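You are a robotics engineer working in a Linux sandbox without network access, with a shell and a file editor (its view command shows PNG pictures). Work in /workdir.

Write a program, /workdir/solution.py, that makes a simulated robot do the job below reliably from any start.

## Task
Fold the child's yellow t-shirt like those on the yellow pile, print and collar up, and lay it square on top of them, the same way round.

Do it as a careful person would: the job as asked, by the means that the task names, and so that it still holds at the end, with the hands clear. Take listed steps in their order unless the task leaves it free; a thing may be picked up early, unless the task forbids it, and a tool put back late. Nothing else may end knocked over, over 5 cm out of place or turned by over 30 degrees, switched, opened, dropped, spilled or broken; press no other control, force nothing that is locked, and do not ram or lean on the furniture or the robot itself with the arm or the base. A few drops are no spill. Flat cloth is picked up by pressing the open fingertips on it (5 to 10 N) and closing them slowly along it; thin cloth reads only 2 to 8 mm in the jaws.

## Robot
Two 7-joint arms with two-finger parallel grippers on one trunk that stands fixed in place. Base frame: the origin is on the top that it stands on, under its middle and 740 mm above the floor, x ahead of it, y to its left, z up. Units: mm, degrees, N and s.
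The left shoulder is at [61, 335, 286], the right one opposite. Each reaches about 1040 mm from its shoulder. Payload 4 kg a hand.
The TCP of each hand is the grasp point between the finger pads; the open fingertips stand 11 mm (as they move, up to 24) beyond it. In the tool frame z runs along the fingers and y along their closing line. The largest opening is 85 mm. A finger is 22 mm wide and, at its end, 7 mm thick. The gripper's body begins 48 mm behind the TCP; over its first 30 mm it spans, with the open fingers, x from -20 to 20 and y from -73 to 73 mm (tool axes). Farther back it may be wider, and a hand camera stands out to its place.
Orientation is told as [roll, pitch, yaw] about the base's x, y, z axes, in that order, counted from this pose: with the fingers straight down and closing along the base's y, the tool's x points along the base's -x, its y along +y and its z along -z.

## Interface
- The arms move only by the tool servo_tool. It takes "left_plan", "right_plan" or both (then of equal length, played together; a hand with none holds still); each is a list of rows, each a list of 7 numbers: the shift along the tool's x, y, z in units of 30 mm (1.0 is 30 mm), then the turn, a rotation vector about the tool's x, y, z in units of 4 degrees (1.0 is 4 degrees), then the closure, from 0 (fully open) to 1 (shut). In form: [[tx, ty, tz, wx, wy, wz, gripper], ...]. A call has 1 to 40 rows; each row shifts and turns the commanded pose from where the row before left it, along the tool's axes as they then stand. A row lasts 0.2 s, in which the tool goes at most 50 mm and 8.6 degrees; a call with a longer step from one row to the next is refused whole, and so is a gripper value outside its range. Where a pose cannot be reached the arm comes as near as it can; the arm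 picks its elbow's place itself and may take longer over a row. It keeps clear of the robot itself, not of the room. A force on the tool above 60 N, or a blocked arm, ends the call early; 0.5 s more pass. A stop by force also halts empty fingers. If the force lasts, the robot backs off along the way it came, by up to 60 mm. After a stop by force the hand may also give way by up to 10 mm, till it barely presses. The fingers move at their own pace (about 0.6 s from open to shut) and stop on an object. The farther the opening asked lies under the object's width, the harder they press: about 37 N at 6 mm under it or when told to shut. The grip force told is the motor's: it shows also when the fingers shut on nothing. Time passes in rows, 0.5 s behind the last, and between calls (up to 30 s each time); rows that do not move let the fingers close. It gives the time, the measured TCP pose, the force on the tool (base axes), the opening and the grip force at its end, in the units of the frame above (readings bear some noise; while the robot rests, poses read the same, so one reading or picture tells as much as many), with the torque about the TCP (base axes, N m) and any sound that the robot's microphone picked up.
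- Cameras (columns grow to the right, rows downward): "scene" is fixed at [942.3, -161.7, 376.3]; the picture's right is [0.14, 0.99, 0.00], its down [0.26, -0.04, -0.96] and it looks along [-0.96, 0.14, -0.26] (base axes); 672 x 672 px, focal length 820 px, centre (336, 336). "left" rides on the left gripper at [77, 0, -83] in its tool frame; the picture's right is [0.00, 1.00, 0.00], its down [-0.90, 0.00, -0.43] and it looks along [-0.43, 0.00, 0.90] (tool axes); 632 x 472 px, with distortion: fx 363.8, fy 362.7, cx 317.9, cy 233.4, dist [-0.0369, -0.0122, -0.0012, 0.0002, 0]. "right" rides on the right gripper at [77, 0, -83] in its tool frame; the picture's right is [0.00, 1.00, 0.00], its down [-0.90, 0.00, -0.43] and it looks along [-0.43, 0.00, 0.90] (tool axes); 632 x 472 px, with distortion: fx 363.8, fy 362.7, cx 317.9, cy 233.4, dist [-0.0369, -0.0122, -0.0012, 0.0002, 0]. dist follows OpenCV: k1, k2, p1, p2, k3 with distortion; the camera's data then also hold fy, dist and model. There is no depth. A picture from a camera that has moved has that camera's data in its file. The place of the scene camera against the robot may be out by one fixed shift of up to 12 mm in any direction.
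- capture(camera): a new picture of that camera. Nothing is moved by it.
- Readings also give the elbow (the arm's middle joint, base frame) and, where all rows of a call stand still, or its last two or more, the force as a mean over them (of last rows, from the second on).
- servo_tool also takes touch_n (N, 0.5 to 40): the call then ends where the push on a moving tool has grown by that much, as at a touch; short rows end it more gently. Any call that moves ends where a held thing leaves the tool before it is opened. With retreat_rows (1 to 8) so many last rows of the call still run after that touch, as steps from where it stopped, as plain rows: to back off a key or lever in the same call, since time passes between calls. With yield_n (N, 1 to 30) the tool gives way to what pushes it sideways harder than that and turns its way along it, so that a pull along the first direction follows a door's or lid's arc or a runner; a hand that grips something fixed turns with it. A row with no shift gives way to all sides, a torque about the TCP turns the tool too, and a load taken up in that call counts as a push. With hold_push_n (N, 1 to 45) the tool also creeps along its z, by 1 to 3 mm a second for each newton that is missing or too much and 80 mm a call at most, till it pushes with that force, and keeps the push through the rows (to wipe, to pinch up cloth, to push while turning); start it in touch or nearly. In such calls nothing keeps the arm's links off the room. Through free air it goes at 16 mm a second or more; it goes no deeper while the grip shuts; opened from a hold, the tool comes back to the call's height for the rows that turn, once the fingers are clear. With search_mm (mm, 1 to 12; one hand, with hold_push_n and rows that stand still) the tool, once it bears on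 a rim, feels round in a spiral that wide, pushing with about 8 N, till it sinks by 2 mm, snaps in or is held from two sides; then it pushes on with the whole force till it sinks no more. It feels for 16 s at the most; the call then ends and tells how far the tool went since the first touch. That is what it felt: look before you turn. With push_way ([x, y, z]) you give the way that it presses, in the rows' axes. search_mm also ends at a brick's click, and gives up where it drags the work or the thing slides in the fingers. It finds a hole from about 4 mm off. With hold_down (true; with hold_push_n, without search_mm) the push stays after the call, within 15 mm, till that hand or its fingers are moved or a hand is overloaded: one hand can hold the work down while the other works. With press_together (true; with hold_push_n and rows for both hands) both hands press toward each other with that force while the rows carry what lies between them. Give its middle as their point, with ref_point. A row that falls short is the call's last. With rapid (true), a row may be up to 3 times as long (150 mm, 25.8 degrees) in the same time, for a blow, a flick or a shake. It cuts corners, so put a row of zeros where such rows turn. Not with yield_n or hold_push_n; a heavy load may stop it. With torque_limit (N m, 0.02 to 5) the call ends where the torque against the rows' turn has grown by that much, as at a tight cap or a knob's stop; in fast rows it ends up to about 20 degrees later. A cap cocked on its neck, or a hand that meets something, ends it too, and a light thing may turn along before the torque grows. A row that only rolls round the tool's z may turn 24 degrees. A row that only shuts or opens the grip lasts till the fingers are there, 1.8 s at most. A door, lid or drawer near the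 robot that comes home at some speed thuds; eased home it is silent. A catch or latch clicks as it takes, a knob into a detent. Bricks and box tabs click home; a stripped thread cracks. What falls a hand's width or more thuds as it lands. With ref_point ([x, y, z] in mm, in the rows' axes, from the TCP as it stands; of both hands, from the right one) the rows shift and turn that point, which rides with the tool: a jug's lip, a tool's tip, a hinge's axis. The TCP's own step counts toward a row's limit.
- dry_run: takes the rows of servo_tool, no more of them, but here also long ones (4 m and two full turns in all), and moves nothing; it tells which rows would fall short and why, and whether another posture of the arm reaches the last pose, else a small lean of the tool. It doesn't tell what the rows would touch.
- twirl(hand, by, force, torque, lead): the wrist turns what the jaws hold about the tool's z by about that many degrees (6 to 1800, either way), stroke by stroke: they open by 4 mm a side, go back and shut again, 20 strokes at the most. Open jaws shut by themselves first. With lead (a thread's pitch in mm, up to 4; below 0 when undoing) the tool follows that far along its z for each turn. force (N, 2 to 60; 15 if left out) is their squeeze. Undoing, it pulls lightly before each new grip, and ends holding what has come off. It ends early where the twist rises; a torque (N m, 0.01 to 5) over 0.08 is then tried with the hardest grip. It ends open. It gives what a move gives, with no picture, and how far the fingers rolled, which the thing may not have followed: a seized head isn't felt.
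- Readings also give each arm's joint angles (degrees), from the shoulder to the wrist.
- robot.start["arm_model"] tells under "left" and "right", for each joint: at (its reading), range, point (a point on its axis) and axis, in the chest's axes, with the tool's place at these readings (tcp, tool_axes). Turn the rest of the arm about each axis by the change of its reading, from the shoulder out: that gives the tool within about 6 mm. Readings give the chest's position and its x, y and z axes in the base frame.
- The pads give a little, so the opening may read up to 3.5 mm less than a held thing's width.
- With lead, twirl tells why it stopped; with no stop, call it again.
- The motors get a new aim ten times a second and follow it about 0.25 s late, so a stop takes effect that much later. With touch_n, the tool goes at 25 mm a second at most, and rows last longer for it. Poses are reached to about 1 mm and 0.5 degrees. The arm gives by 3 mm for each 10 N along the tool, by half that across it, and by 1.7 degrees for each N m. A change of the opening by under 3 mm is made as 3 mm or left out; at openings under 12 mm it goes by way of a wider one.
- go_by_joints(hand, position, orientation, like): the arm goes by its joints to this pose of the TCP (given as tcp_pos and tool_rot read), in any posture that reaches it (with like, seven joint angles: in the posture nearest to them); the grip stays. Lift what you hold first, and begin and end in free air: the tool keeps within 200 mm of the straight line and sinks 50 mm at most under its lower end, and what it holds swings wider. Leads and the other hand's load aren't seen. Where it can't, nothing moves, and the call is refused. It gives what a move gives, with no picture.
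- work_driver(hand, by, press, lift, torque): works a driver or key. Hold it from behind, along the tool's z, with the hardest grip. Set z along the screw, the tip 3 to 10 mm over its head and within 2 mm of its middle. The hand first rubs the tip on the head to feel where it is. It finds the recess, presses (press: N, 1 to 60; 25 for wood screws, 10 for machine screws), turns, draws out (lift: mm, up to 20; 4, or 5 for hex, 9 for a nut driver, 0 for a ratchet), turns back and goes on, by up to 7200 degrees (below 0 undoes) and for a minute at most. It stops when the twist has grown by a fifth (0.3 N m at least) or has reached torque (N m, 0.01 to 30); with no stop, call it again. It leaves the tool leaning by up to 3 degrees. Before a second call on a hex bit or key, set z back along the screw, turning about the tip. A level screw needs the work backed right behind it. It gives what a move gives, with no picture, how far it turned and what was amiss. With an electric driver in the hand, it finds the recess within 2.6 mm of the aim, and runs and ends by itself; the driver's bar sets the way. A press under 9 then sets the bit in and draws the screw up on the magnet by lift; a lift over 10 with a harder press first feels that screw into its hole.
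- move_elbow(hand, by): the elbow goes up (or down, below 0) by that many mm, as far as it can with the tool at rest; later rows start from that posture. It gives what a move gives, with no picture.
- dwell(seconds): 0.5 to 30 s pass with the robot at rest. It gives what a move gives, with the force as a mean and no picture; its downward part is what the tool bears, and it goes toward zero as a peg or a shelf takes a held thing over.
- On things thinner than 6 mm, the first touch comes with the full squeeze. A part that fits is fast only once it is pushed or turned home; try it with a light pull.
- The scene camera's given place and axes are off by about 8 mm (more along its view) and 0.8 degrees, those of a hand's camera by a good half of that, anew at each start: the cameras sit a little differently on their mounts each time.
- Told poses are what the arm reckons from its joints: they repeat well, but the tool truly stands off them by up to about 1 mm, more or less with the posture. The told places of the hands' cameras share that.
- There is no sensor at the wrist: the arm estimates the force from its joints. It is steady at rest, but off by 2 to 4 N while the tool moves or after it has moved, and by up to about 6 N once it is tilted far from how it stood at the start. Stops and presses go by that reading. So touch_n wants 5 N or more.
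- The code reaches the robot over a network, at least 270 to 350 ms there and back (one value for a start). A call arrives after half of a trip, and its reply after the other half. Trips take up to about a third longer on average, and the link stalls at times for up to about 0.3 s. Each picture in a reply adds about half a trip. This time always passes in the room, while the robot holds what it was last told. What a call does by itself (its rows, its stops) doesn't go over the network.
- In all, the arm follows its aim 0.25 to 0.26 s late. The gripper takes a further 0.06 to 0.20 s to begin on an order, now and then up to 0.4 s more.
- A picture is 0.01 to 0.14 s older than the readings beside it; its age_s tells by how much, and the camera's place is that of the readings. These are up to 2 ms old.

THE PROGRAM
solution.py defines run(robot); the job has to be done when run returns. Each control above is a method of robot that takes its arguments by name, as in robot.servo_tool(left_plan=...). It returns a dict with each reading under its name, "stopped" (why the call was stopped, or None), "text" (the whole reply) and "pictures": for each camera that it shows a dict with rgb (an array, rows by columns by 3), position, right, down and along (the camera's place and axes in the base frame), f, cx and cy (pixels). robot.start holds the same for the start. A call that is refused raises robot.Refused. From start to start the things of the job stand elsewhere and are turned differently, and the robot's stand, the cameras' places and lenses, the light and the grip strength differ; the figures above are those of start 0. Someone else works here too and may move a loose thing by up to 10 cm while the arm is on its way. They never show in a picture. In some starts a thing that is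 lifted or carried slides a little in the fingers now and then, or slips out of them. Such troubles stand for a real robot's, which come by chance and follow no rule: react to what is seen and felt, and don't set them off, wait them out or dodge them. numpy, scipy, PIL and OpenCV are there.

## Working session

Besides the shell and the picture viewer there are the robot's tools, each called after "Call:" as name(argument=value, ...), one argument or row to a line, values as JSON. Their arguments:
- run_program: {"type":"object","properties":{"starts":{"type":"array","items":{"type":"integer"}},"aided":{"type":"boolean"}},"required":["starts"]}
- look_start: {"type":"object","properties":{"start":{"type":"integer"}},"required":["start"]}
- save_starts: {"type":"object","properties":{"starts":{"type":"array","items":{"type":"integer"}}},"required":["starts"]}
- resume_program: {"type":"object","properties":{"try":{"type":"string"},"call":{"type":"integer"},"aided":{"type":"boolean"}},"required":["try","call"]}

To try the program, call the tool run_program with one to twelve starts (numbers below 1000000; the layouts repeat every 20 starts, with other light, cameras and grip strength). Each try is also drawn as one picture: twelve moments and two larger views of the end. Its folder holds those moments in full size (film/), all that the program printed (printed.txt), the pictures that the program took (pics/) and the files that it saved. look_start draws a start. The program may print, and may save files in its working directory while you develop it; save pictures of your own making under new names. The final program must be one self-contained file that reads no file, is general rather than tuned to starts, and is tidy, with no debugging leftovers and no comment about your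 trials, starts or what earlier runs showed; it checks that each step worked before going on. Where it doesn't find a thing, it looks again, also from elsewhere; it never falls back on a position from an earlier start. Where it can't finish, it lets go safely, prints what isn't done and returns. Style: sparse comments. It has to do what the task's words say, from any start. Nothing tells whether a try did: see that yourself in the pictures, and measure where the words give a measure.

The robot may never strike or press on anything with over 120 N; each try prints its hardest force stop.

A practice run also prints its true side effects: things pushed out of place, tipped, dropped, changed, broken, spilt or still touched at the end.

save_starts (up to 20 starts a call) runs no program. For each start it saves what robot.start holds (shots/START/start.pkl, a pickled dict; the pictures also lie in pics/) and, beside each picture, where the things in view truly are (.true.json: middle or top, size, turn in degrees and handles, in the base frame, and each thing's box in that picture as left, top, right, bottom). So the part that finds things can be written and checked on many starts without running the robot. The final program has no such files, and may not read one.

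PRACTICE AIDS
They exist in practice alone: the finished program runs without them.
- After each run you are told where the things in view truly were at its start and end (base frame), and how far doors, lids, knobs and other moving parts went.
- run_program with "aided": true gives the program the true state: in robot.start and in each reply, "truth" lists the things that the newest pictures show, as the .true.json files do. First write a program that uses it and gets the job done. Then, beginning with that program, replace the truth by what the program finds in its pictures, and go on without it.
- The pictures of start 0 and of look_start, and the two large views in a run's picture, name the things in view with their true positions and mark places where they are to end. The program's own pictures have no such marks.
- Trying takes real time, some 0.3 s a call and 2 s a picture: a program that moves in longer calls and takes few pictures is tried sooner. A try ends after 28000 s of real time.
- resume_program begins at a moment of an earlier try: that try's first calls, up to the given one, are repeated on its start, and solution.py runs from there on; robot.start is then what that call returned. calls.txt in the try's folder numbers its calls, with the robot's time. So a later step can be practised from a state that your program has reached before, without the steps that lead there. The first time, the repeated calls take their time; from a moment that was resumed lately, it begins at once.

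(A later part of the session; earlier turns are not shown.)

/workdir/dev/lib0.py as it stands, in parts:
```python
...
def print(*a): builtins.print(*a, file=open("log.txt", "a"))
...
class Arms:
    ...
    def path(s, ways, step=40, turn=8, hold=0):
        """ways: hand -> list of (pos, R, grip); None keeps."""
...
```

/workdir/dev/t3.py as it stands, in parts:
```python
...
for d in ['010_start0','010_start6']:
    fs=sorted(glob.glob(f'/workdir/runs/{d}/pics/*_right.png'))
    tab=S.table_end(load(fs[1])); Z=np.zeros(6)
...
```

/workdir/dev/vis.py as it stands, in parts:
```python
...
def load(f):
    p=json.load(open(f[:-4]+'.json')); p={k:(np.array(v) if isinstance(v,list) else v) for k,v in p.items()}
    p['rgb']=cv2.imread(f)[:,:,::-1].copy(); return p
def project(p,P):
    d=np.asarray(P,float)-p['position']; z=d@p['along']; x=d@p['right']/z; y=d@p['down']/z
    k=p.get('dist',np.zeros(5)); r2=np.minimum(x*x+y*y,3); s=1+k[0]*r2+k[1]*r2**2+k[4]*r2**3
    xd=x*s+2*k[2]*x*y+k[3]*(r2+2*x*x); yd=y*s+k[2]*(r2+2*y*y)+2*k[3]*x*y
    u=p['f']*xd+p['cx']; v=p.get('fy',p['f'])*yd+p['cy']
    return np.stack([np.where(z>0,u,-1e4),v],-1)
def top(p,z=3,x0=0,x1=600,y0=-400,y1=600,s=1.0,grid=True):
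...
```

Call:
run_program(
  starts=[1000,1001,1002,1003,1004,1005,1006,1007,1008,1009,1010,1018],
)

```text
start 1000: the program ran to its end; ended at 200 s after 86 calls; force stops 0; side effects: none; picture: runs/011_start1000/film.png
truly, at the start (base frame, mm): yellow t-shirt middle [255.0, -40.0, 2.0], its own corners (two of the hem, then the upper outer ends) [[460.0, 111.0, 2.0], [460.0, -191.0, 3.0], [154.0, -270.0, 3.0], [154.0, 190.0, 3.0]], the middle of its top edge [75.0, -40.0, 2.0], 100% lying open; folded yellow t-shirt middle [367.0, 256.0, 30.0], turned 89.0 degrees; folded yellow t-shirt middle [372.0, 250.0, 10.0], turned 86.0 degrees
truly, at the end (base frame, mm): yellow t-shirt middle [377.0, 262.0, 52.0], its own corners (two of the hem, then the upper outer ends) [[293.0, 212.0, 48.0], [295.0, 306.0, 49.0], [322.0, 240.0, 56.0], [342.0, 309.0, 50.0]], the middle of its top edge [273.0, 280.0, 42.0], 31% lying open; folded yellow t-shirt middle [367.0, 256.0, 30.0], turned 89.0 degrees; folded yellow t-shirt middle [372.0, 250.0, 10.0], turned 86.0 degrees; indigo packet middle [265.0, -560.0, 11.0], turned 98.0 degrees; brown mailer right inner wall middle [338.0, -673.0, 2.0], turned to 0.0 degrees (shut 90.0, open 0.0); brown mailer right wall top middle [338.0, -708.0, 2.0], turned to 0.0 degrees (shut 90.0, open 0.0)
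truly, parts that move: brown mailer right inner wall turns from 90 (shut) to 0 (open) degrees: 0 at the start, 0 to 0 on the way, 0 at the end; brown mailer right wall top turns from 90 (shut) to 0 (open) degrees: 0 at the start, 0 to 0 on the way, 0 at the end
The shirt lies folded on the pile.

start 1001: the program ran to its end; ended at 265 s after 103 calls; force stops 0; side effects: none; picture: runs/011_start1001/film.png
truly, at the start (base frame, mm): yellow t-shirt middle [315.0, -4.0, 2.0], its own corners (two of the hem, then the upper outer ends) [[518.0, 150.0, 2.0], [523.0, -151.0, 3.0], [218.0, -236.0, 3.0], [210.0, 224.0, 3.0]], the middle of its top edge [135.0, -7.0, 2.0], 100% lying open; folded yellow t-shirt middle [305.0, 425.0, 30.0], turned 76.0 degrees; folded yellow t-shirt middle [310.0, 418.0, 10.0], turned 73.0 degrees
truly, at the end (base frame, mm): yellow t-shirt middle [176.0, 423.0, 30.0], its own corners (two of the hem, then the upper outer ends) [[234.0, 348.0, 24.0], [231.0, 449.0, 42.0], [178.0, 391.0, 3.0], [192.0, 439.0, 23.0]], the middle of its top edge [201.0, 408.0, 16.0], 19% lying open; folded yellow t-shirt middle [306.0, 425.0, 30.0], turned 76.0 degrees; folded yellow t-shirt middle [310.0, 418.0, 10.0], turned 73.0 degrees; indigo packet middle [315.0, -460.0, 11.0], turned 98.0 degrees; brown mailer right inner wall middle [388.0, -573.0, 2.0], turned to 0.0 degrees (shut 90.0, open 0.0); brown mailer right wall top middle [388.0, -608.0, 2.0], turned to 0.0 degrees (shut 90.0, open 0.0); brown mailer right outer wall middle [388.0, -644.0, 2.0], turned to -0.0 degrees (shut 90.0, open 0.0); brown mailer right front ear middle [476.0, -655.0, 2.0], turned to -0.0 degrees (shut 90.0, open 0.0); brown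 mailer right back ear middle [300.0, -655.0, 2.0], turned to 0.0 degrees (shut 90.0, open 0.0)
truly, parts that move: brown mailer right inner wall turns from 90 (shut) to 0 (open) degrees: 0 at the start, 0 to 0 on the way, 0 at the end; brown mailer right wall top turns from 90 (shut) to 0 (open) degrees: 0 at the start, 0 to 0 on the way, 0 at the end; brown mailer right outer wall turns from 90 (shut) to 0 (open) degrees: -0 at the start, -0 to -0 on the way, -0 at the end; brown mailer right front ear turns from 90 (shut) to 0 (open) degrees: -0 at the start, -0 to -0 on the way, -0 at the end; brown mailer right back ear turns from 90 (shut) to 0 (open) degrees: 0 at the start, 0 to 0 on the way, 0 at the end
While laying it on the pile: a pose was out of reach.
While laying it on the pile: a pose was out of reach.
Not done: the shirt is not folded square on the pile, as a pose was out of reach.

start 1002: the program ran to its end; ended at 212 s after 86 calls; force stops 0; side effects: none; picture: runs/011_start1002/film.png
truly, at the start (base frame, mm): yellow t-shirt middle [255.0, 10.0, 2.0], its own corners (two of the hem, then the upper outer ends) [[460.0, 161.0, 2.0], [460.0, -141.0, 3.0], [154.0, -220.0, 3.0], [154.0, 240.0, 3.0]], the middle of its top edge [75.0, 10.0, 2.0], 100% lying open; folded yellow t-shirt middle [357.0, 339.0, 30.0], turned 88.0 degrees; folded yellow t-shirt middle [363.0, 333.0, 10.0], turned 85.0 degrees
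truly, at the end (base frame, mm): yellow t-shirt middle [368.0, 342.0, 52.0], its own corners (two of the hem, then the upper outer ends) [[281.0, 293.0, 47.0], [289.0, 385.0, 51.0], [337.0, 312.0, 62.0], [324.0, 378.0, 50.0]], the middle of its top edge [263.0, 360.0, 42.0], 31% lying open; folded yellow t-shirt middle [357.0, 339.0, 30.0], turned 88.0 degrees; folded yellow t-shirt middle [363.0, 333.0, 10.0], turned 85.0 degrees; indigo packet middle [265.0, -510.0, 11.0], turned 98.0 degrees; brown mailer right inner wall middle [338.0, -623.0, 2.0], turned to 0.0 degrees (shut 90.0, open 0.0); brown mailer right wall top middle [338.0, -658.0, 2.0], turned to 0.0 degrees (shut 90.0, open 0.0); brown mailer right front ear middle [426.0, -705.0, 2.0], turned to -0.0 degrees (shut 90.0, open 0.0); brown mailer right outer wall middle [338.0, -694.0, 2.0], turned to -0.0 degrees (shut 90.0, open 0.0)
truly, parts that move: brown mailer right inner wall turns from 90 (shut) to 0 (open) degrees: 0 at the start, 0 to 0 on the way, 0 at the end; brown mailer right wall top turns from 90 (shut) to 0 (open) degrees: 0 at the start, 0 to 0 on the way, 0 at the end; brown mailer right front ear turns from 90 (shut) to 0 (open) degrees: -0 at the start, -0 to -0 on the way, -0 at the end; brown mailer right outer wall turns from 90 (shut) to 0 (open) degrees: -0 at the start, -0 to -0 on the way, -0 at the end
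The shirt lies folded on the pile.

start 1003: the program ran to its end; ended at 214 s after 88 calls; force stops 0; side effects: none; picture: runs/011_start1003/film.png
truly, at the start (base frame, mm): yellow t-shirt middle [255.0, 10.0, 2.0], its own corners (two of the hem, then the upper outer ends) [[460.0, 161.0, 2.0], [460.0, -141.0, 3.0], [154.0, -220.0, 3.0], [154.0, 240.0, 3.0]], the middle of its top edge [75.0, 10.0, 2.0], 100% lying open; folded yellow t-shirt middle [282.0, 363.0, 30.0], turned 103.0 degrees; folded yellow t-shirt middle [289.0, 359.0, 10.0], turned 100.0 degrees
truly, at the end (base frame, mm): yellow t-shirt middle [299.0, 365.0, 53.0], its own corners (two of the hem, then the upper outer ends) [[217.0, 308.0, 46.0], [214.0, 402.0, 50.0], [281.0, 308.0, 56.0], [265.0, 399.0, 55.0]], the middle of its top edge [195.0, 347.0, 42.0], 29% lying open; folded yellow t-shirt middle [282.0, 363.0, 30.0], turned 102.0 degrees; folded yellow t-shirt middle [289.0, 359.0, 10.0], turned 100.0 degrees; indigo packet middle [265.0, -510.0, 11.0], turned 98.0 degrees; brown mailer right inner wall middle [338.0, -623.0, 2.0], turned to 0.0 degrees (shut 90.0, open 0.0); brown mailer right wall top middle [338.0, -658.0, 2.0], turned to 0.0 degrees (shut 90.0, open 0.0); brown mailer right front ear middle [426.0, -705.0, 2.0], turned to -0.0 degrees (shut 90.0, open 0.0); brown mailer right outer wall middle [338.0, -694.0, 2.0], turned to -0.0 degrees (shut 90.0, open 0.0)
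truly, parts that move: brown mailer right inner wall turns from 90 (shut) to 0 (open) degrees: 0 at the start, 0 to 0 on the way, 0 at the end; brown mailer right wall top turns from 90 (shut) to 0 (open) degrees: 0 at the start, 0 to 0 on the way, 0 at the end; brown mailer right front ear turns from 90 (shut) to 0 (open) degrees: -0 at the start, -0 to -0 on the way, -0 at the end; brown mailer right outer wall turns from 90 (shut) to 0 (open) degrees: -0 at the start, -0 to -0 on the way, -0 at the end
The shirt lies folded on the pile.

start 1004: the program ran to its end; ended at 203 s after 86 calls; force stops 0; side effects: none; picture: runs/011_start1004/film.png
truly, at the start (base frame, mm): yellow t-shirt middle [255.0, 10.0, 2.0], its own corners (two of the hem, then the upper outer ends) [[460.0, 161.0, 2.0], [460.0, -141.0, 3.0], [154.0, -220.0, 3.0], [154.0, 240.0, 3.0]], the middle of its top edge [75.0, 10.0, 2.0], 100% lying open; folded yellow t-shirt middle [361.0, 334.0, 30.0], turned 98.0 degrees; folded yellow t-shirt middle [368.0, 329.0, 10.0], turned 96.0 degrees
truly, at the end (base frame, mm): yellow t-shirt middle [375.0, 338.0, 51.0], its own corners (two of the hem, then the upper outer ends) [[288.0, 295.0, 49.0], [283.0, 380.0, 49.0], [341.0, 288.0, 55.0], [342.0, 367.0, 50.0]], the middle of its top edge [275.0, 319.0, 45.0], 30% lying open; folded yellow t-shirt middle [362.0, 334.0, 30.0], turned 98.0 degrees; folded yellow t-shirt middle [368.0, 329.0, 10.0], turned 96.0 degrees; indigo packet middle [265.0, -510.0, 11.0], turned 98.0 degrees; brown mailer right inner wall middle [338.0, -623.0, 2.0], turned to 0.0 degrees (shut 90.0, open 0.0); brown mailer right wall top middle [338.0, -658.0, 2.0], turned to 0.0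 degrees (shut 90.0, open 0.0); brown mailer right front ear middle [426.0, -705.0, 2.0], turned to -0.0 degrees (shut 90.0, open 0.0); brown mailer right outer wall middle [338.0, -694.0, 2.0], turned to -0.0 degrees (shut 90.0, open 0.0)
truly, parts that move: brown mailer right inner wall turns from 90 (shut) to 0 (open) degrees: 0 at the start, 0 to 0 on the way, 0 at the end; brown mailer right wall top turns from 90 (shut) to 0 (open) degrees: 0 at the start, 0 to 0 on the way, 0 at the end; brown mailer right front ear turns from 90 (shut) to 0 (open) degrees: -0 at the start, -0 to -0 on the way, -0 at the end; brown mailer right outer wall turns from 90 (shut) to 0 (open) degrees: -0 at the start, -0 to -0 on the way, -0 at the end
The shirt lies folded on the pile.

start 1005: the program ran to its end; ended at 197 s after 86 calls; force stops 0; side effects: none; picture: runs/011_start1005/film.png
truly, at the start (base frame, mm): yellow t-shirt middle [255.0, 10.0, 2.0], its own corners (two of the hem, then the upper outer ends) [[460.0, 161.0, 2.0], [460.0, -141.0, 3.0], [154.0, -220.0, 3.0], [154.0, 240.0, 3.0]], the middle of its top edge [75.0, 10.0, 2.0], 100% lying open; folded yellow t-shirt middle [283.0, 353.0, 30.0], turned 100.0 degrees; folded yellow t-shirt middle [290.0, 349.0, 10.0], turned 97.0 degrees
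truly, at the end (base frame, mm): yellow t-shirt middle [299.0, 351.0, 53.0], its own corners (two of the hem, then the upper outer ends) [[220.0, 287.0, 45.0], [220.0, 398.0, 45.0], [269.0, 297.0, 55.0], [252.0, 387.0, 56.0]], the middle of its top edge [197.0, 321.0, 42.0], 30% lying open; folded yellow t-shirt middle [283.0, 353.0, 30.0], turned 100.0 degrees; folded yellow t-shirt middle [290.0, 349.0, 10.0], turned 97.0 degrees; indigo packet middle [265.0, -510.0, 11.0], turned 98.0 degrees; brown mailer right inner wall middle [338.0, -623.0, 2.0], turned to 0.0 degrees (shut 90.0, open 0.0); brown mailer right wall top middle [338.0, -658.0, 2.0], turned to 0.0 degrees (shut 90.0, open 0.0); brown mailer right front ear middle [426.0, -705.0, 2.0], turned to -0.0 degrees (shut 90.0, open 0.0); brown mailer right outer wall middle [338.0, -694.0, 2.0], turned to -0.0 degrees (shut 90.0, open 0.0)
truly, parts that move: brown mailer right inner wall turns from 90 (shut) to 0 (open) degrees: 0 at the start, 0 to 0 on the way, 0 at the end; brown mailer right wall top turns from 90 (shut) to 0 (open) degrees: 0 at the start, 0 to 0 on the way, 0 at the end; brown mailer right front ear turns from 90 (shut) to 0 (open) degrees: -0 at the start, -0 to -0 on the way, -0 at the end; brown mailer right outer wall turns from 90 (shut) to 0 (open) degrees: -0 at the start, -0 to -0 on the way, -0 at the end
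The shirt lies folded on the pile.

start 1006: the program ran to its end; ended at 212 s after 86 calls; force stops 0; side effects: none; picture: runs/011_start1006/film.png
truly, at the start (base frame, mm): yellow t-shirt middle [319.0, -50.0, 2.0], its own corners (two of the hem, then the upper outer ends) [[534.0, 87.0, 2.0], [513.0, -214.0, 3.0], [203.0, -272.0, 3.0], [234.0, 187.0, 3.0]], the middle of its top edge [140.0, -37.0, 2.0], 100% lying open; folded yellow t-shirt middle [394.0, 356.0, 30.0], turned 68.0 degrees; folded yellow t-shirt middle [398.0, 349.0, 10.0], turned 66.0 degrees
truly, at the end (base frame, mm): yellow t-shirt middle [413.0, 350.0, 52.0], its own corners (two of the hem, then the upper outer ends) [[327.0, 340.0, 46.0], [353.0, 427.0, 50.0], [364.0, 338.0, 62.0], [401.0, 399.0, 49.0]], the middle of its top edge [311.0, 384.0, 42.0], 30% lying open; indigo packet middle [315.0, -510.0, 11.0], turned 98.0 degrees; brown mailer right inner wall middle [388.0, -623.0, 2.0], turned to 0.0 degrees (shut 90.0, open 0.0); brown mailer right wall top middle [388.0, -658.0, 2.0], turned to 0.0 degrees (shut 90.0, open 0.0); brown mailer right outer wall middle [388.0, -694.0, 2.0], turned to -0.0 degrees (shut 90.0, open 0.0); brown mailer right front ear middle [476.0, -705.0, 2.0], turned to -0.0 degrees (shut 90.0, open 0.0); brown mailer right back ear middle [300.0, -705.0, 2.0], turned to 0.0 degrees (shut 90.0, open 0.0)
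truly, parts that move: brown mailer right inner wall turns from 90 (shut) to 0 (open) degrees: 0 at the start, 0 to 0 on the way, 0 at the end; brown mailer right back ear turns from 90 (shut) to 0 (open) degrees: 0 at the start, 0 to 0 on the way, 0 at the end; brown mailer right lid wing turns from 90 (shut) to 0 (open) degrees: 0 at the start, 0 to 0 on the way, 0 at the end; brown mailer right wall top turns from 90 (shut) to 0 (open) degrees: 0 at the start, 0 to 0 on the way, 0 at the end; brown mailer right outer wall turns from 90 (shut) to 0 (open) degrees: -0 at the start, -0 to -0 on the way, -0 at the end; brown mailer right front ear turns from 90 (shut) to 0 (open) degrees: -0 at the start, -0 to -0 on the way, -0 at the end
The shirt lies folded on the pile.

start 1007: the program ran to its end; ended at 210 s after 86 calls; force stops 0; side effects: none; picture: runs/011_start1007/film.png
truly, at the start (base frame, mm): yellow t-shirt middle [340.0, 2.0, 2.0], its own corners (two of the hem, then the upper outer ends) [[546.0, 151.0, 2.0], [544.0, -150.0, 3.0], [237.0, -227.0, 3.0], [241.0, 233.0, 3.0]], the middle of its top edge [160.0, 4.0, 2.0], 100% lying open; folded yellow t-shirt middle [416.0, 368.0, 30.0], turned 99.0 degrees; folded yellow t-shirt middle [423.0, 364.0, 10.0], turned 97.0 degrees
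truly, at the end (base frame, mm): yellow t-shirt middle [426.0, 370.0, 51.0], its own corners (two of the hem, then the upper outer ends) [[348.0, 308.0, 49.0], [335.0, 390.0, 50.0], [403.0, 326.0, 59.0], [383.0, 406.0, 51.0]], the middle of its top edge [324.0, 360.0, 43.0], 29% lying open; indigo packet middle [315.0, -460.0, 11.0], turned 98.0 degrees; brown mailer right inner wall middle [388.0, -573.0, 2.0], turned to 0.0 degrees (shut 90.0, open 0.0); brown mailer right wall top middle [388.0, -608.0, 2.0], turned to 0.0 degrees (shut 90.0, open 0.0); brown mailer right outer wall middle [388.0, -644.0, 2.0], turned to -0.0 degrees (shut 90.0, open 0.0); brown mailer right front ear middle [476.0, -655.0, 2.0], turned to -0.0 degrees (shut 90.0, open 0.0); brown mailer right back ear middle [300.0, -655.0, 2.0], turned to 0.0 degrees (shut 90.0, open 0.0)
truly, parts that move: brown mailer right inner wall turns from 90 (shut) to 0 (open) degrees: 0 at the start, 0 to 0 on the way, 0 at the end; brown mailer right wall top turns from 90 (shut) to 0 (open) degrees: 0 at the start, 0 to 0 on the way, 0 at the end; brown mailer right outer wall turns from 90 (shut) to 0 (open) degrees: -0 at the start, -0 to -0 on the way, -0 at the end; brown mailer right front ear turns from 90 (shut) to 0 (open) degrees: -0 at the start, -0 to -0 on the way, -0 at the end; brown mailer right back ear turns from 90 (shut) to 0 (open) degrees: 0 at the start, 0 to 0 on the way, 0 at the end
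The shirt lies folded on the pile.

start 1008: the program ran to its end; ended at 200 s after 86 calls; force stops 0; side effects: none; picture: runs/011_start1008/film.png
truly, at the start (base frame, mm): yellow t-shirt middle [305.0, 10.0, 2.0], its own corners (two of the hem, then the upper outer ends) [[510.0, 161.0, 2.0], [510.0, -141.0, 3.0], [204.0, -220.0, 3.0], [204.0, 240.0, 3.0]], the middle of its top edge [125.0, 10.0, 2.0], 100% lying open; folded yellow t-shirt middle [419.0, 268.0, 30.0], turned 90.0 degrees; folded yellow t-shirt middle [425.0, 262.0, 10.0], turned 87.0 degrees
truly, at the end (base frame, mm): yellow t-shirt middle [430.0, 268.0, 52.0], its own corners (two of the hem, then the upper outer ends) [[340.0, 230.0, 50.0], [355.0, 317.0, 49.0], [397.0, 226.0, 62.0], [381.0, 301.0, 50.0]], the middle of its top edge [325.0, 268.0, 42.0], 30% lying open; folded yellow t-shirt middle [420.0, 268.0, 30.0], turned 90.0 degrees; folded yellow t-shirt middle [425.0, 262.0, 10.0], turned 87.0 degrees; indigo packet middle [315.0, -510.0, 11.0], turned 98.0 degrees; brown mailer right inner wall middle [388.0, -623.0, 2.0], turned to 0.0 degrees (shut 90.0, open 0.0); brown mailer right wall top middle [388.0, -658.0, 2.0], turned to 0.0 degrees (shut 90.0, open 0.0); brown mailer right outer wall middle [388.0, -694.0, 2.0], turned to -0.0 degrees (shut 90.0, open 0.0); brown mailer right front ear middle [476.0, -705.0, 2.0], turned to -0.0 degrees (shut 90.0, open 0.0); brown mailer right back ear middle [300.0, -705.0, 2.0], turned to 0.0 degrees (shut 90.0, open 0.0)
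truly, parts that move: brown mailer right inner wall turns from 90 (shut) to 0 (open) degrees: 0 at the start, 0 to 0 on the way, 0 at the end; brown mailer right wall top turns from 90 (shut) to 0 (open) degrees: 0 at the start, 0 to 0 on the way, 0 at the end; brown mailer right outer wall turns from 90 (shut) to 0 (open) degrees: -0 at the start, -0 to -0 on the way, -0 at the end; brown mailer right front ear turns from 90 (shut) to 0 (open) degrees: -0 at the start, -0 to -0 on the way, -0 at the end; brown mailer right back ear turns from 90 (shut) to 0 (open) degrees: 0 at the start, 0 to 0 on the way, 0 at the end
The shirt lies folded on the pile.

start 1009: the program ran to its end; ended at 201 s after 86 calls; force stops 0; side effects: none; picture: runs/011_start1009/film.png
truly, at the start (base frame, mm): yellow t-shirt middle [255.0, 10.0, 2.0], its own corners (two of the hem, then the upper outer ends) [[460.0, 161.0, 2.0], [460.0, -141.0, 3.0], [154.0, -220.0, 3.0], [154.0, 240.0, 3.0]], the middle of its top edge [75.0, 10.0, 2.0], 100% lying open; folded yellow t-shirt middle [359.0, 349.0, 30.0], turned 102.0 degrees; folded yellow t-shirt middle [367.0, 344.0, 10.0], turned 99.0 degrees
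truly, at the end (base frame, mm): yellow t-shirt middle [374.0, 351.0, 51.0], its own corners (two of the hem, then the upper outer ends) [[297.0, 288.0, 50.0], [285.0, 381.0, 47.0], [344.0, 304.0, 56.0], [330.0, 385.0, 52.0]], the middle of its top edge [274.0, 321.0, 43.0], 30% lying open; folded yellow t-shirt middle [360.0, 349.0, 30.0], turned 102.0 degrees; folded yellow t-shirt middle [367.0, 344.0, 10.0], turned 99.0 degrees; indigo packet middle [265.0, -510.0, 11.0], turned 98.0 degrees; brown mailer right inner wall middle [338.0, -623.0, 2.0], turned to 0.0 degrees (shut 90.0, open 0.0); brown mailer right wall top middle [338.0, -658.0, 2.0], turned to 0.0 degrees (shut 90.0, open 0.0); brown mailer right front ear middle [426.0, -705.0, 2.0], turned to -0.0 degrees (shut 90.0, open 0.0); brown mailer right outer wall middle [338.0, -694.0, 2.0], turned to -0.0 degrees (shut 90.0, open 0.0)
truly, parts that move: brown mailer right inner wall turns from 90 (shut) to 0 (open) degrees: 0 at the start, 0 to 0 on the way, 0 at the end; brown mailer right wall top turns from 90 (shut) to 0 (open) degrees: 0 at the start, 0 to 0 on the way, 0 at the end; brown mailer right front ear turns from 90 (shut) to 0 (open) degrees: -0 at the start, -0 to -0 on the way, -0 at the end; brown mailer right outer wall turns from 90 (shut) to 0 (open) degrees: -0 at the start, -0 to -0 on the way, -0 at the end
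The shirt lies folded on the pile.

start 1010: the program ran to its end; ended at 354 s after 130 calls; force stops 0; side effects: none; picture: runs/011_start1010/film.png
truly, at the start (base frame, mm): yellow t-shirt middle [255.0, 60.0, 2.0], its own corners (two of the hem, then the upper outer ends) [[460.0, 211.0, 2.0], [460.0, -91.0, 3.0], [154.0, -170.0, 3.0], [154.0, 290.0, 3.0]], the middle of its top edge [75.0, 60.0, 2.0], 100% lying open; folded yellow t-shirt middle [304.0, 421.0, 30.0], turned 74.0 degrees; folded yellow t-shirt middle [308.0, 414.0, 10.0], turned 71.0 degrees
truly, at the end (base frame, mm): yellow t-shirt middle [435.0, 18.0, 9.0], its own corners (two of the hem, then the upper outer ends) [[401.0, -93.0, 2.0], [507.0, -81.0, -28.0], [414.0, 13.0, 12.0], [461.0, -1.0, 10.0]], the middle of its top edge [433.0, -46.0, 2.0], 31% lying open; folded yellow t-shirt middle [304.0, 421.0, 30.0], turned 74.0 degrees; folded yellow t-shirt middle [308.0, 414.0, 10.0], turned 71.0 degrees; indigo packet middle [265.0, -460.0, 11.0], turned 98.0 degrees; brown mailer right inner wall middle [338.0, -573.0, 2.0], turned to 0.0 degrees (shut 90.0, open 0.0); brown mailer right wall top middle [338.0, -608.0, 2.0], turned to 0.0 degrees (shut 90.0, open 0.0); brown mailer right front ear middle [426.0, -655.0, 2.0], turned to -0.0 degrees (shut 90.0, open 0.0); brown mailer right outer wall middle [338.0, -644.0, 2.0], turned to -0.0 degrees (shut 90.0, open 0.0); brown mailer right back ear middle [250.0, -655.0, 2.0], turned to 0.0 degrees (shut 90.0, open 0.0)
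truly, parts that move: brown mailer right inner wall turns from 90 (shut) to 0 (open) degrees: 0 at the start, 0 to 0 on the way, 0 at the end; brown mailer right wall top turns from 90 (shut) to 0 (open) degrees: 0 at the start, 0 to 0 on the way, 0 at the end; brown mailer right front ear turns from 90 (shut) to 0 (open) degrees: -0 at the start, -0 to -0 on the way, -0 at the end; brown mailer right outer wall turns from 90 (shut) to 0 (open) degrees: -0 at the start, -0 to -0 on the way, -0 at the end; brown mailer right back ear turns from 90 (shut) to 0 (open) degrees: 0 at the start, 0 to 0 on the way, 0 at the end
While laying it on the pile: a pose was out of reach.
While laying it on the pile: a pose was out of reach.
Not done: the shirt is not folded square on the pile, as turning the packet round did not work.

start 1018: the program ran to its end; ended at 216 s after 86 calls; force stops 0; side effects: none; picture: runs/011_start1018/film.png
truly, at the start (base frame, mm): yellow t-shirt middle [305.0, -90.0, 2.0], its own corners (two of the hem, then the upper outer ends) [[510.0, 61.0, 2.0], [510.0, -241.0, 3.0], [204.0, -320.0, 3.0], [204.0, 140.0, 3.0]], the middle of its top edge [125.0, -90.0, 2.0], 100% lying open; folded yellow t-shirt middle [417.0, 229.0, 30.0], turned 97.0 degrees; folded yellow t-shirt middle [423.0, 225.0, 10.0], turned 94.0 degrees; brown mailer right inner wall middle [388.0, -723.0, 2.0], turned to 0.0 degrees (shut 90.0, open 0.0)
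truly, at the end (base frame, mm): yellow t-shirt middle [435.0, 229.0, 51.0], its own corners (two of the hem, then the upper outer ends) [[343.0, 176.0, 48.0], [344.0, 270.0, 49.0], [412.0, 185.0, 56.0], [402.0, 270.0, 49.0]], the middle of its top edge [336.0, 200.0, 47.0], 29% lying open; folded yellow t-shirt middle [417.0, 229.0, 30.0], turned 97.0 degrees; folded yellow t-shirt middle [423.0, 225.0, 10.0], turned 94.0 degrees; indigo packet middle [315.0, -610.0, 11.0], turned 98.0 degrees; brown mailer right inner wall middle [388.0, -723.0, 2.0], turned to 0.0 degrees (shut 90.0, open 0.0)
truly, parts that move: brown mailer right inner wall turns from 90 (shut) to 0 (open) degrees: 0 at the start, 0 to 0 on the way, 0 at the end
The shirt lies folded on the pile.
```

```bash
cd /workdir && python dev/ends.py v/a.jpg 4 1.4 runs/011_start10{00,01,02,03,04,05,06,07,08,09,10,18} && grep -h -E "BEYOND|SHIRT True|TOP" runs/011_start*/log.txt | cut -c1-150; grep -A6 SHORT runs/011_start1001/log.txt | cut -c1-400 | head -60
```

```text
SHIRT True [473.3 -45.5   0. ] 0.3 195 177 0.94
SHIRT True [328.4  -0.8   0. ] 180.5 165 177 0.99
TOP 40.494182781897045
BEYOND [12. 13. 22.  6.]
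SHIRT True [468.6   2.    0. ] 3.9 198 173 0.93
SHIRT True [344.7  -1.    0. ] 179.5 192 173 0.96
TOP 32.69418278189705
SHIRT True [328.9  -4.5   0. ] 179.1 150 178 0.93
TOP 36.59418278189705
SHIRT True [461.2  12.4   0. ] 0.3 195 175 0.94
SHIRT True [319.8   2.4   0. ] 180.0 164 176 0.99
TOP 35.994182781897045
BEYOND [12. 13. 14.  9.]
SHIRT True [469.5  14.9   0. ] -1.5 197 177 0.94
SHIRT True [323.4   0.6   0. ] 178.7 169 175 0.99
TOP 39.494182781897045
BEYOND [16.  7.  5.  8.]
SHIRT True [473.5  10.8   0. ] -0.5 195 172 0.95
SHIRT True [335.8  -2.2   0. ] 180.2 164 172 0.99
TOP 32.29418278189704
BEYOND [13.  5. 13.  7.]
SHIRT True [467.5  15.1   0. ] 0.0 198 175 0.95
SHIRT True [320.5   1.    0. ] 180.0 168 175 1.0
TOP 40.29418278189704
BEYOND [15. 10.  6. 22.]
SHIRT True [470.8 -60.6   0. ] -2.9 197 177 0.95
SHIRT True [343.3  -1.3   0. ] 180.7 202 178 0.92
TOP 40.19418278189705
BEYOND [20.  8. 11.  8.]
SHIRT True [469.5  -0.8   0. ] 0.0 191 173 0.97
SHIRT True [345.6   1.2   0. ] 180.1 189 174 0.97
TOP 37.09418278189705
BEYOND [ 9. 10.  5. 11.]
SHIRT True [469.6 -12.    0. ] -2.4 197 176 0.94
SHIRT True [341.7  -2.2   0. ] 180.6 194 176 0.95
TOP 33.894182781897044
BEYOND [10.  9.  6. 15.]
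SHIRT True [469.9   6.2   0. ] -0.3 195 178 0.95
SHIRT True [327.4  -2.4   0. ] 180.6 165 177 0.99
TOP 38.994182781897045
BEYOND [15.  8.  5. 15.]
SHIRT True [474.1  57.4   0. ] 0.5 202 171 0.95
SHIRT True [332.8   2.4   0. ] 180.5 168 171 0.99
TOP 38.09418278189705
SHIRT True [319.6   2.7   0. ] 182.3 152 184 0.93
TOP 38.29418278189704
SHIRT True [299.1   4.4   0. ] 181.5 204 180 0.97
SHIRT True [417.  -92.1   0. ] -91.5 199 163 0.91
SHIRT True [363.7 -33.5   0. ] 194.5 176 202 0.8
SHIRT True [468.5 -88.3   0. ] 2.4 193 177 0.96
SHIRT True [343.8  -2.3   0. ] 179.2 191 178 0.96
TOP 38.394182781897044
BEYOND [16.  5.  6. 16.]
SHORT t: 188.0
left_tcp_pos: [216.3, 483.2, 263.3]
left_tool_rot: [-0.2, 21.1, 76.8]
left_wrist_force: [1.3, 0.0, -1.4]
left_torque: [-0.15, 0.19, -0.28]
left_gripper_width: 7.0
left_grip_force: 12.4
--
SHORT t: 250.5
left_tcp_pos: [217.4, 504.8, 217.8]
left_tool_rot: [0.2, 21.1, 75.7]
left_wrist_force: [0.4, -1.3, -1.0]
left_torque: [-0.12, -0.01, 0.05]
left_gripper_width: 8.1
left_grip_force: 21.6
--
SHORT t: 254.9
left_tcp_pos: [414.2, 372.2, 239.1]
left_tool_rot: [-0.5, 1.1, 38.1]
left_wrist_force: [1.2, 0.4, -0.4]
left_torque: [-0.07, 0.22, -0.22]
left_gripper_width: 35.1
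left_grip_force: 0.0
```

View /workdir/v/a.jpg

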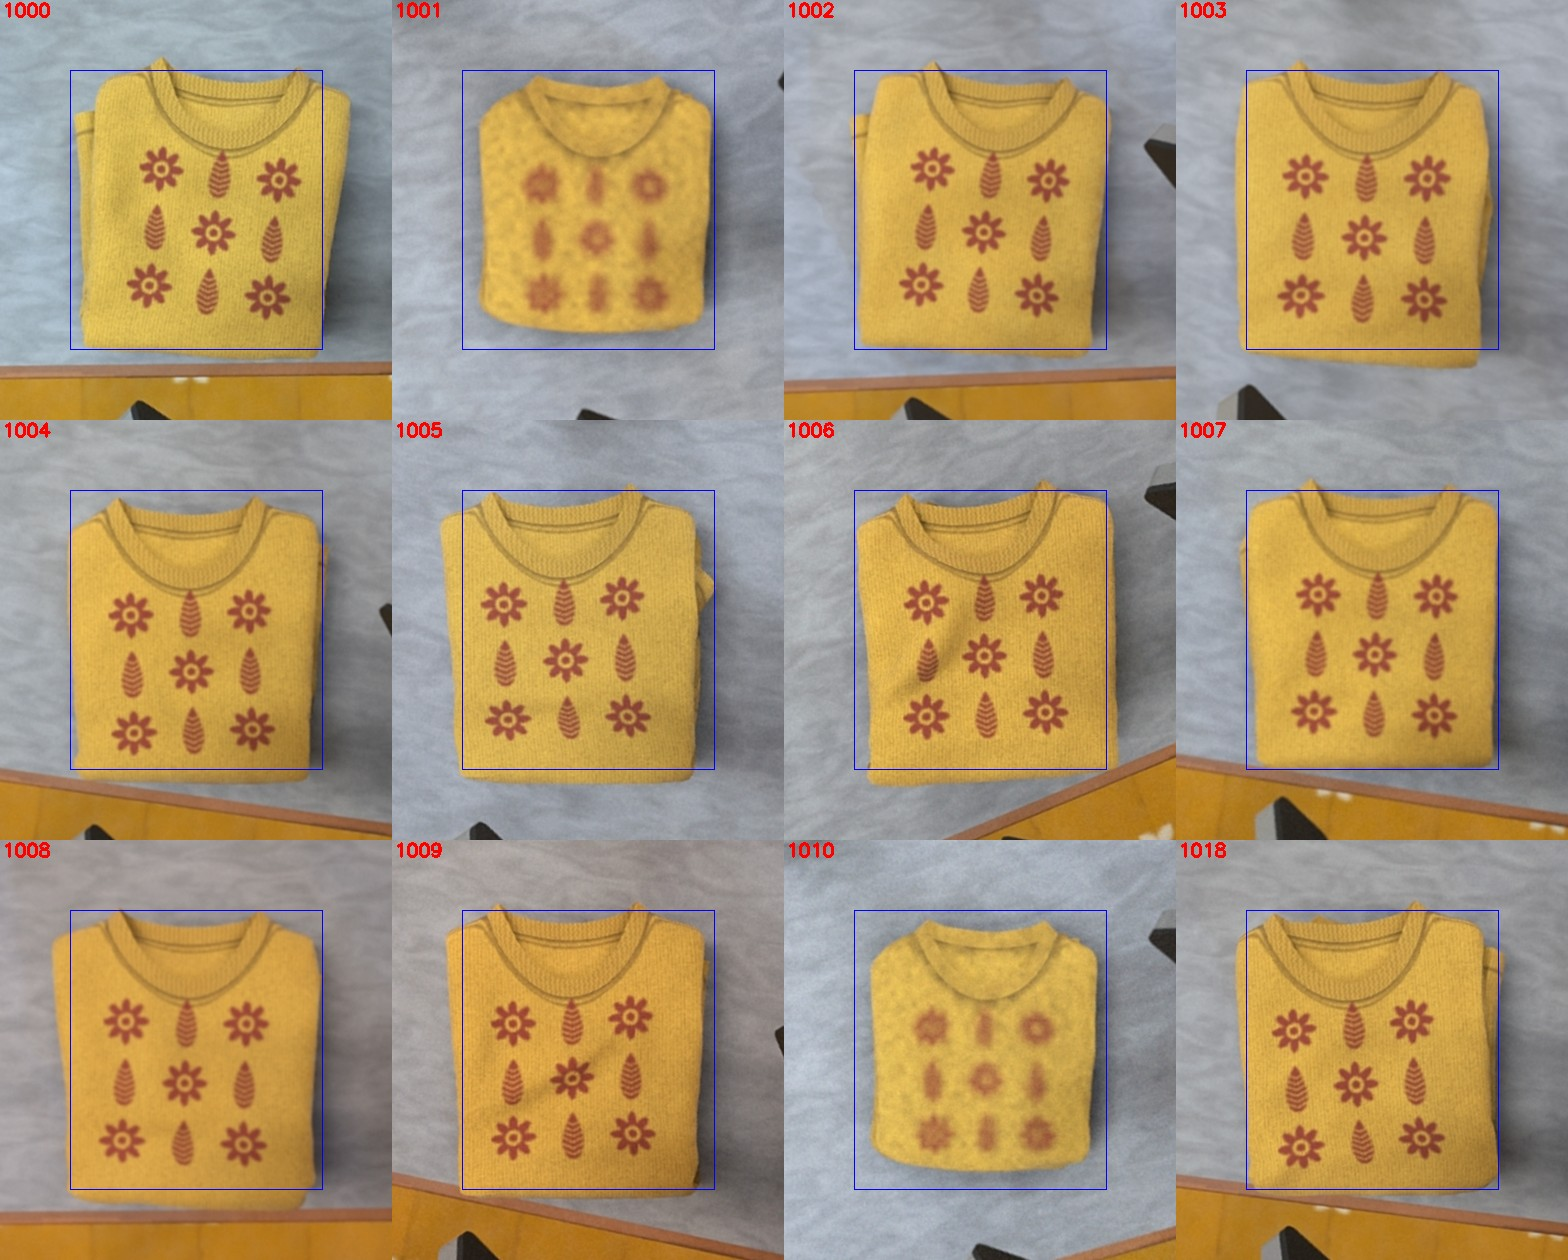

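```bash
cd /workdir && grep -A22 SHORT runs/011_start1001/log.txt | cut -c1-600 | head -30; grep -A22 SHORT runs/011_start1010/log.txt | cut -c1-600 | head -30; grep -h -i "reach" runs/011_start10{01,10}/log.txt | cut -c1-600
```

```text
SHORT t: 188.0
left_tcp_pos: [216.3, 483.2, 263.3]
left_tool_rot: [-0.2, 21.1, 76.8]
left_wrist_force: [1.3, 0.0, -1.4]
left_torque: [-0.15, 0.19, -0.28]
left_gripper_width: 7.0
left_grip_force: 12.4
left_joint angles: [-49.2, 5.7, 7.0, 113.3, -8.2, 80.9, 162.2]
left_elbow: [84.2, 365.9, 704.1]
right_tcp_pos: [185.9, 329.4, 265.9]
right_tool_rot: [0.2, 21.4, -102.6]
right_wrist_force: [-1.3, 2.2, -1.3]
right_torque: [-0.03, -0.19, 0.1]
right_gripper_width: 7.0
right_grip_force: 10.0
right_joint angles: [74.3, 37.3, -10.2, 65.6, 9.3, 56.4, -7.7]
right_elbow: [134.1, -87.0, 620.9]
right hand out of reach, approached as far as the arm can: row 39 (row 39: the arm would meet the other arm; short by 9.0 mm and 0.0 degrees)
left joints allow a turn about the tool's z of: [10.0, -340.0]
right joints allow a turn about the tool's z of: [200.0, -80.0]
chest position: [-0.0, 0.1, 285.8]
chest axes: [[1.0, 0.0001, 0.0], [-0.0001, 1.0, 0.0], [0.0, 0.0, 1.0]]
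CARRY a pose was out of reach
--
SHORT t: 250.5
left_tcp_pos: [217.4, 504.8, 217.8]
left_tool_rot: [0.2, 21.1, 75.7]
left_wrist_force: [0.4, -1.3, -1.0]
left_torque: [-0.12, -0.01, 0.05]
left_gripper_width: 8.1
SHORT t: 200.9
left_tcp_pos: [205.3, 499.3, 273.2]
left_tool_rot: [0.1, 20.9, 74.9]
left_wrist_force: [-1.0, -1.1, -0.5]
left_torque: [-0.02, -0.29, 0.07]
left_gripper_width: 6.7
left_grip_force: 13.6
left_joint angles: [-21.5, 6.7, 40.8, 111.6, -8.5, 84.1, 170.4]
left_elbow: [106.9, 355.9, 703.1]
right_tcp_pos: [172.1, 346.3, 277.0]
right_tool_rot: [-0.1, 21.3, -105.0]
right_wrist_force: [2.3, 0.2, 0.2]
right_torque: [0.13, 0.23, 0.29]
right_gripper_width: 7.0
right_grip_force: 13.1
right_joint angles: [77.9, 39.0, -7.6, 60.1, 8.7, 60.2, -10.8]
right_elbow: [120.8, -72.9, 613.1]
right hand out of reach, approached as far as the arm can: row 1 (row 1: the arm would meet the other arm; short by 10.0 mm and 0.0 degrees)
left joints allow a turn about the tool's z of: [0.0, -30.0]
right joints allow a turn about the tool's z of: [120.0, 0.0]
chest position: [-0.0, 0.0, 285.8]
chest axes: [[1.0, 0.0, 0.0], [0.0, 1.0, 0.0], [0.0, 0.0, 1.0]]
CARRY a pose was out of reach
--
SHORT t: 263.2
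left_tcp_pos: [223.1, 494.3, 220.8]
left_tool_rot: [0.2, 21.3, 75.3]
left_wrist_force: [-0.3, -1.2, 0.2]
left_torque: [0.0, -0.23, -0.03]
left_gripper_width: 8.1
right hand out of reach, approached as far as the arm can: row 39 (row 39: the arm would meet the other arm; short by 9.0 mm and 0.0 degrees)
CARRY a pose was out of reach
right hand out of reach, approached as far as the arm can: row 1 (row 1: the arm would meet the other arm; short by 10.0 mm and 1.0 degrees)
left hand out of reach, approached as far as the arm can: row 6 (row 6: the arm would meet the other arm; short by 19.0 mm and 3.0 degrees)
right hand out of reach, approached as far as the arm can: row 1 (row 1: the arm would meet the other arm; short by 10.0 mm and 0.0 degrees)
CARRY a pose was out of reach
right hand out of reach, approached as far as the arm can: row 31 (row 31: the arm would meet the other arm; short by 9.0 mm and 0.0 degrees)
CARRY a pose was out of reach
```

```bash
cd /workdir && grep -h -A2 -E "\[hang\]|\[laid\]" runs/011_start10{03,05,06,09}/log.txt | cut -c1-220; python - <<'E'
import pickle
s=pickle.load(open('shots/0/start.pkl','rb'))
import json
print(s['arm_model']['left'])
E
```

```text
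[hang] t=188.9 wall=841
    left [131.1, 409.8, 268.8] [0.2, 21.2, 101.3] F [1.4, -2.3, -0.8] w 6.7 25.1 J [-33.8, -15.5, 31.9, 129.1, -4.6, 81.2, 143.6]
    right [160.9, 261.7, 269.6] [0.3, 21.3, -78.5] F [0.4, 0.3, -0.5] w 7.1 10.0 J [63.4, 29.7, -20.0, 79.7, 2.7, 52.1, 20.9]
--
[laid] t=195.5 wall=924
    left [352.0, 454.6, 79.5] [21.1, 19.6, 108.9] F [-1.8, -1.9, 3.7] w 6.7 24.9 J [-20.5, 40.5, 21.3, 106.9, -25.3, 65.3, 132.0]
    right [380.6, 305.9, 80.4] [-17.1, 20.1, -84.4] F [0.0, -0.1, 1.1] w 7.1 8.5 J [45.2, 69.1, -25.1, 39.6, -2.8, 70.1, 45.5]
--
[hang] t=174.3 wall=828
    left [133.5, 408.7, 271.6] [0.2, 20.8, 98.7] F [1.5, -1.4, 1.2] w 6.4 11.9 J [-30.6, -15.8, 32.2, 128.6, -4.1, 81.7, 143.2]
    right [158.8, 260.6, 268.6] [0.3, 20.9, -81.6] F [0.2, -1.5, 4.2] w 6.4 24.5 J [65.4, 29.2, -18.1, 80.3, 3.2, 51.7, 17.1]
--
[laid] t=179.6 wall=905
    left [356.3, 443.6, 80.8] [21.4, 19.7, 106.2] F [-0.6, 0.5, 2.2] w 6.4 11.9 J [-16.6, 40.9, 23.6, 106.5, -26.1, 66.6, 133.4]
    right [381.3, 293.6, 78.7] [-21.2, 19.4, -88.6] F [-0.5, 2.2, 2.4] w 6.4 24.6 J [43.6, 69.3, -24.3, 40.4, -6.1, 71.4, 44.5]
--
[hang] t=186.7 wall=814
    left [283.0, 484.0, 270.5] [-0.2, 20.9, 67.6] F [2.2, -2.3, -1.4] w 8.0 5.8 J [-46.5, 11.9, -2.7, 104.2, -7.9, 83.2, 158.5]
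    right [226.2, 344.3, 273.2] [-0.2, 21.2, -112.3] F [0.1, -0.9, -2.0] w 7.6 17.7 J [74.3, 40.7, -7.3, 57.5, 9.8, 61.4, -14.3]
--
[laid] t=193.2 wall=909
    left [502.6, 394.4, 81.5] [21.3, 19.7, 75.0] F [0.9, -1.3, 0.3] w 8.0 5.1 J [-14.3, 53.2, -3.1, 73.0, -4.3, 81.8, 122.3]
    right [444.8, 254.5, 84.1] [-21.2, 20.1, -119.9] F [-1.6, -0.2, -3.5] w 7.6 16.7 J [34.3, 59.3, -25.4, 64.2, -5.5, 45.5, 22.0]
--
[hang] t=178.3 wall=757
    left [197.1, 393.6, 267.6] [0.1, 21.1, 101.3] F [-1.4, -0.7, -0.6] w 7.8 7.9 J [-32.6, -11.0, 19.7, 127.6, -12.6, 77.1, 134.6]
    right [228.0, 246.1, 265.7] [0.1, 20.9, -78.5] F [-0.3, 0.7, 2.4] w 8.1 9.7 J [55.7, 31.0, -20.3, 78.2, 0.2, 54.0, 29.8]
--
[laid] t=183.8 wall=831
    left [428.2, 440.0, 80.0] [21.2, 19.7, 108.7] F [-2.2, -0.3, 0.6] w 7.8 8.0 J [-20.7, 44.6, 12.5, 94.4, -23.3, 69.8, 120.2]
    right [454.8, 289.7, 79.0] [-11.1, 23.6, -83.1] F [-1.3, 1.1, 2.8] w 8.5 9.6 J [40.6, 69.4, -23.7, 38.6, -3.1, 66.6, 52.3]
{'at': [14.03, 23.86, -26.55, 81.22, 10.68, 77.46, 139.02], 'range': [[-175.0, 175.0], [-126.0, 126.0], [-175.0, 175.0], [2.0, 145.0], [-175.0, 175.0], [-117.0, 117.0], [-175.0, 175.0]], 'point': [[60.0, 330.0, -128.3], [61.3, 335.2, 0.0], [145.4, 320.8, 192.4], [224.1, 295.2, 386.0], [373.8, 157.1, 341.7], [451.8, 89.2, 318.6], [451.6, 89.2, 151.1]], 'axis': [[0.0, 0.0, -1.0], [0.2423, 0.9702, 0.0], [0.3925, -0.098, 0.9145], [0.6133, 0.7689, -0.1808], [0.7373, -0.6394, -0.2181], [0.6552, 0.7554, 0.0001], [-0.0008, 0.0008, -1.0]], 'slides': [False, False, False, False, False, False, False], 'tcp': [451.5, 89.3, 9.1], 'tool_axes': [[-1.0, -0.0007, 0.0008], [-0.0007, 1.0, 0.0008], [-0.0008, 0.0008, -1.0]]}
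```

```bash
cd /workdir && ls runs/011_start1000/pics | grep png | tr '\n' ' '; cat dev/tops.py; cat dev/sheet.py; sed -n 1,60p dev/vis.py
```

```text
000_left.png 000_right.png 000_scene.png 005_right.png 008_right.png 010_right.png 013_right.png 017_left.png 019_left.png 023_right.png 027_right.png 039_right.png 043_right.png 055_right.png 059_right.png 071_right.png 073_right.png 083_right.png 087_left.png 094_right.png 100_right.png 101_scene.png 108_left.png 109_left.png import sys,glob,re; sys.path.insert(0,'/workdir/dev')
from vis import *
# usage: tops.py out cols scale idx(list, from the end) cam dirs...
out,cols,s,idx,cam=sys.argv[1],int(sys.argv[2]),float(sys.argv[3]),eval(sys.argv[4]),sys.argv[5]
ims=[]
for d in sys.argv[6:]:
    fs=sorted(glob.glob(f'{d}/pics/*_{cam}.png'))
    for i in idx:
        try: p=load(fs[i])
        except IndexError: continue
        c=p['position']-p['along']*p['position'][2]/p['along'][2]
        im=top(p,10,c[0]-250,c[0]+200,c[1]-170,c[1]+170,s,False)
        cv2.putText(im,d.split('_')[-1],(2,14),0,0.5,(255,0,0),1); ims.append(im)
h=min(i.shape[0] for i in ims); w=min(i.shape[1] for i in ims); ims=[i[:h,:w] for i in ims]
while len(ims)%cols: ims.append(ims[0]*0)
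cv2.imwrite(out,np.vstack([np.hstack(ims[i:i+cols]) for i in range(0,len(ims),cols)])[:,:,::-1],[1,88])
import sys
from PIL import Image, ImageDraw
out=sys.argv[1]; cols=int(sys.argv[2]); w=int(sys.argv[3]); fs=sys.argv[4:]
ims=[Image.open(f).convert('RGB') for f in fs]
ims=[i.resize((w,int(i.height*w/i.width))) for i in ims]
rows=[ims[i:i+cols] for i in range(0,len(ims),cols)]
H=sum(max(i.height for i in r) for r in rows)
W=Image.new('RGB',(cols*w,H)); y=0;k=0
for r in rows:
    for j,i in enumerate(r):
        W.paste(i,(j*w,y)); d=ImageDraw.Draw(W); t=fs[k].split('/')[-1][:-4]; d.rectangle((j*w,y,j*w+6*len(t)+4,y+12),fill='black'); d.text((j*w+2,y),t,fill='white'); k+=1
    y+=max(i.height for i in r)
W.save(out,quality=88)
import numpy as np, cv2, json
def load(f):
    p=json.load(open(f[:-4]+'.json')); p={k:(np.array(v) if isinstance(v,list) else v) for k,v in p.items()}
    p['rgb']=cv2.imread(f)[:,:,::-1].copy(); return p
def project(p,P):
    d=np.asarray(P,float)-p['position']; z=d@p['along']; x=d@p['right']/z; y=d@p['down']/z
    k=p.get('dist',np.zeros(5)); r2=np.minimum(x*x+y*y,3); s=1+k[0]*r2+k[1]*r2**2+k[4]*r2**3
    xd=x*s+2*k[2]*x*y+k[3]*(r2+2*x*x); yd=y*s+k[2]*(r2+2*y*y)+2*k[3]*x*y
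    u=p['f']*xd+p['cx']; v=p.get('fy',p['f'])*yd+p['cy']
    return np.stack([np.where(z>0,u,-1e4),v],-1)
def top(p,z=3,x0=0,x1=600,y0=-400,y1=600,s=1.0,grid=True):
    X,Y=np.meshgrid(np.arange(x0,x1,1/s),np.arange(y0,y1,1/s),indexing='ij')
    uv=project(p,np.stack([X,Y,np.full_like(X,z)],-1)).astype(np.float32)
    im=cv2.remap(p['rgb'],uv[...,0],uv[...,1],cv2.INTER_LINEAR)
    if grid:
        for x in range(int(np.ceil(x0/50))*50,int(x1),50):
            for y in range(int(np.ceil(y0/50))*50,int(y1),50):
                cv2.drawMarker(im,(int((y-y0)*s),int((x-x0)*s)),(0,0,255),cv2.MARKER_CROSS,5,1)
            cv2.putText(im,str(x),(0,int((x-x0)*s)+4),0,0.35,(255,0,0),1)
        for y in range(int(np.ceil(y0/50))*50,int(y1),50): cv2.putText(im,str(y),(int((y-y0)*s)-10,10),0,0.35,(255,0,0),1)
    return im
```

```bash
cd /workdir && cat > dev/hang.py <<'E'
import sys,glob; sys.path.insert(0,'/workdir/dev')
from vis import *
# per try: packet on the table before the lift, hanging (scene), hanging (right hand)
out=sys.argv[1]; cols=int(sys.argv[2]); ims=[]
for d in sys.argv[3:]:
    rs=sorted(glob.glob(f'{d}/pics/*_right.png')); sc=sorted(glob.glob(f'{d}/pics/*_scene.png'))
    p=load(rs[-3]); c=p['position']-p['along']*p['position'][2]/p['along'][2]
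    a=top(p,12,290,560,-130,130,1.0,False)
    s=load(sc[-1]); m=load(rs[-1]); 
    P=m['position']*[1,1,0]+[0,0,170]; u,v=project(s,P).astype(int)
    im=cv2.copyMakeBorder(s['rgb'],200,200,200,200,0)[v+200-135:v+200+135,u+200-130:u+200+130]
    row=np.hstack([a,im]); cv2.putText(row,d.split('start')[-1],(2,14),0,0.5,(255,0,0),1); ims.append(row)
while len(ims)%cols: ims.append(ims[0]*0)
cv2.imwrite(out,np.vstack([np.hstack(ims[i:i+cols]) for i in range(0,len(ims),cols)])[:,:,::-1],[1,90])
E
python dev/hang.py v/a.jpg 3 runs/011_start10{00,02,03,04,05,06,07,08,09,18}
```

```text
Traceback (most recent call last):
  File "/workdir/dev/hang.py", line 14, in <module>
    cv2.imwrite(out,np.vstack([np.hstack(ims[i:i+cols]) for i in range(0,len(ims),cols)])[:,:,::-1],[1,90])
                    ~~~~~~~~~^^^^^^^^^^^^^^^^^^^^^^^^^^^^^^^^^^^^^^^^^^^^^^^^^^^^^^^^^^^^
ValueError: all the input array dimensions except for the concatenation axis must match exactly, but along dimension 1, the array at index 0 has size 1560 and the array at index 1 has size 1411
```

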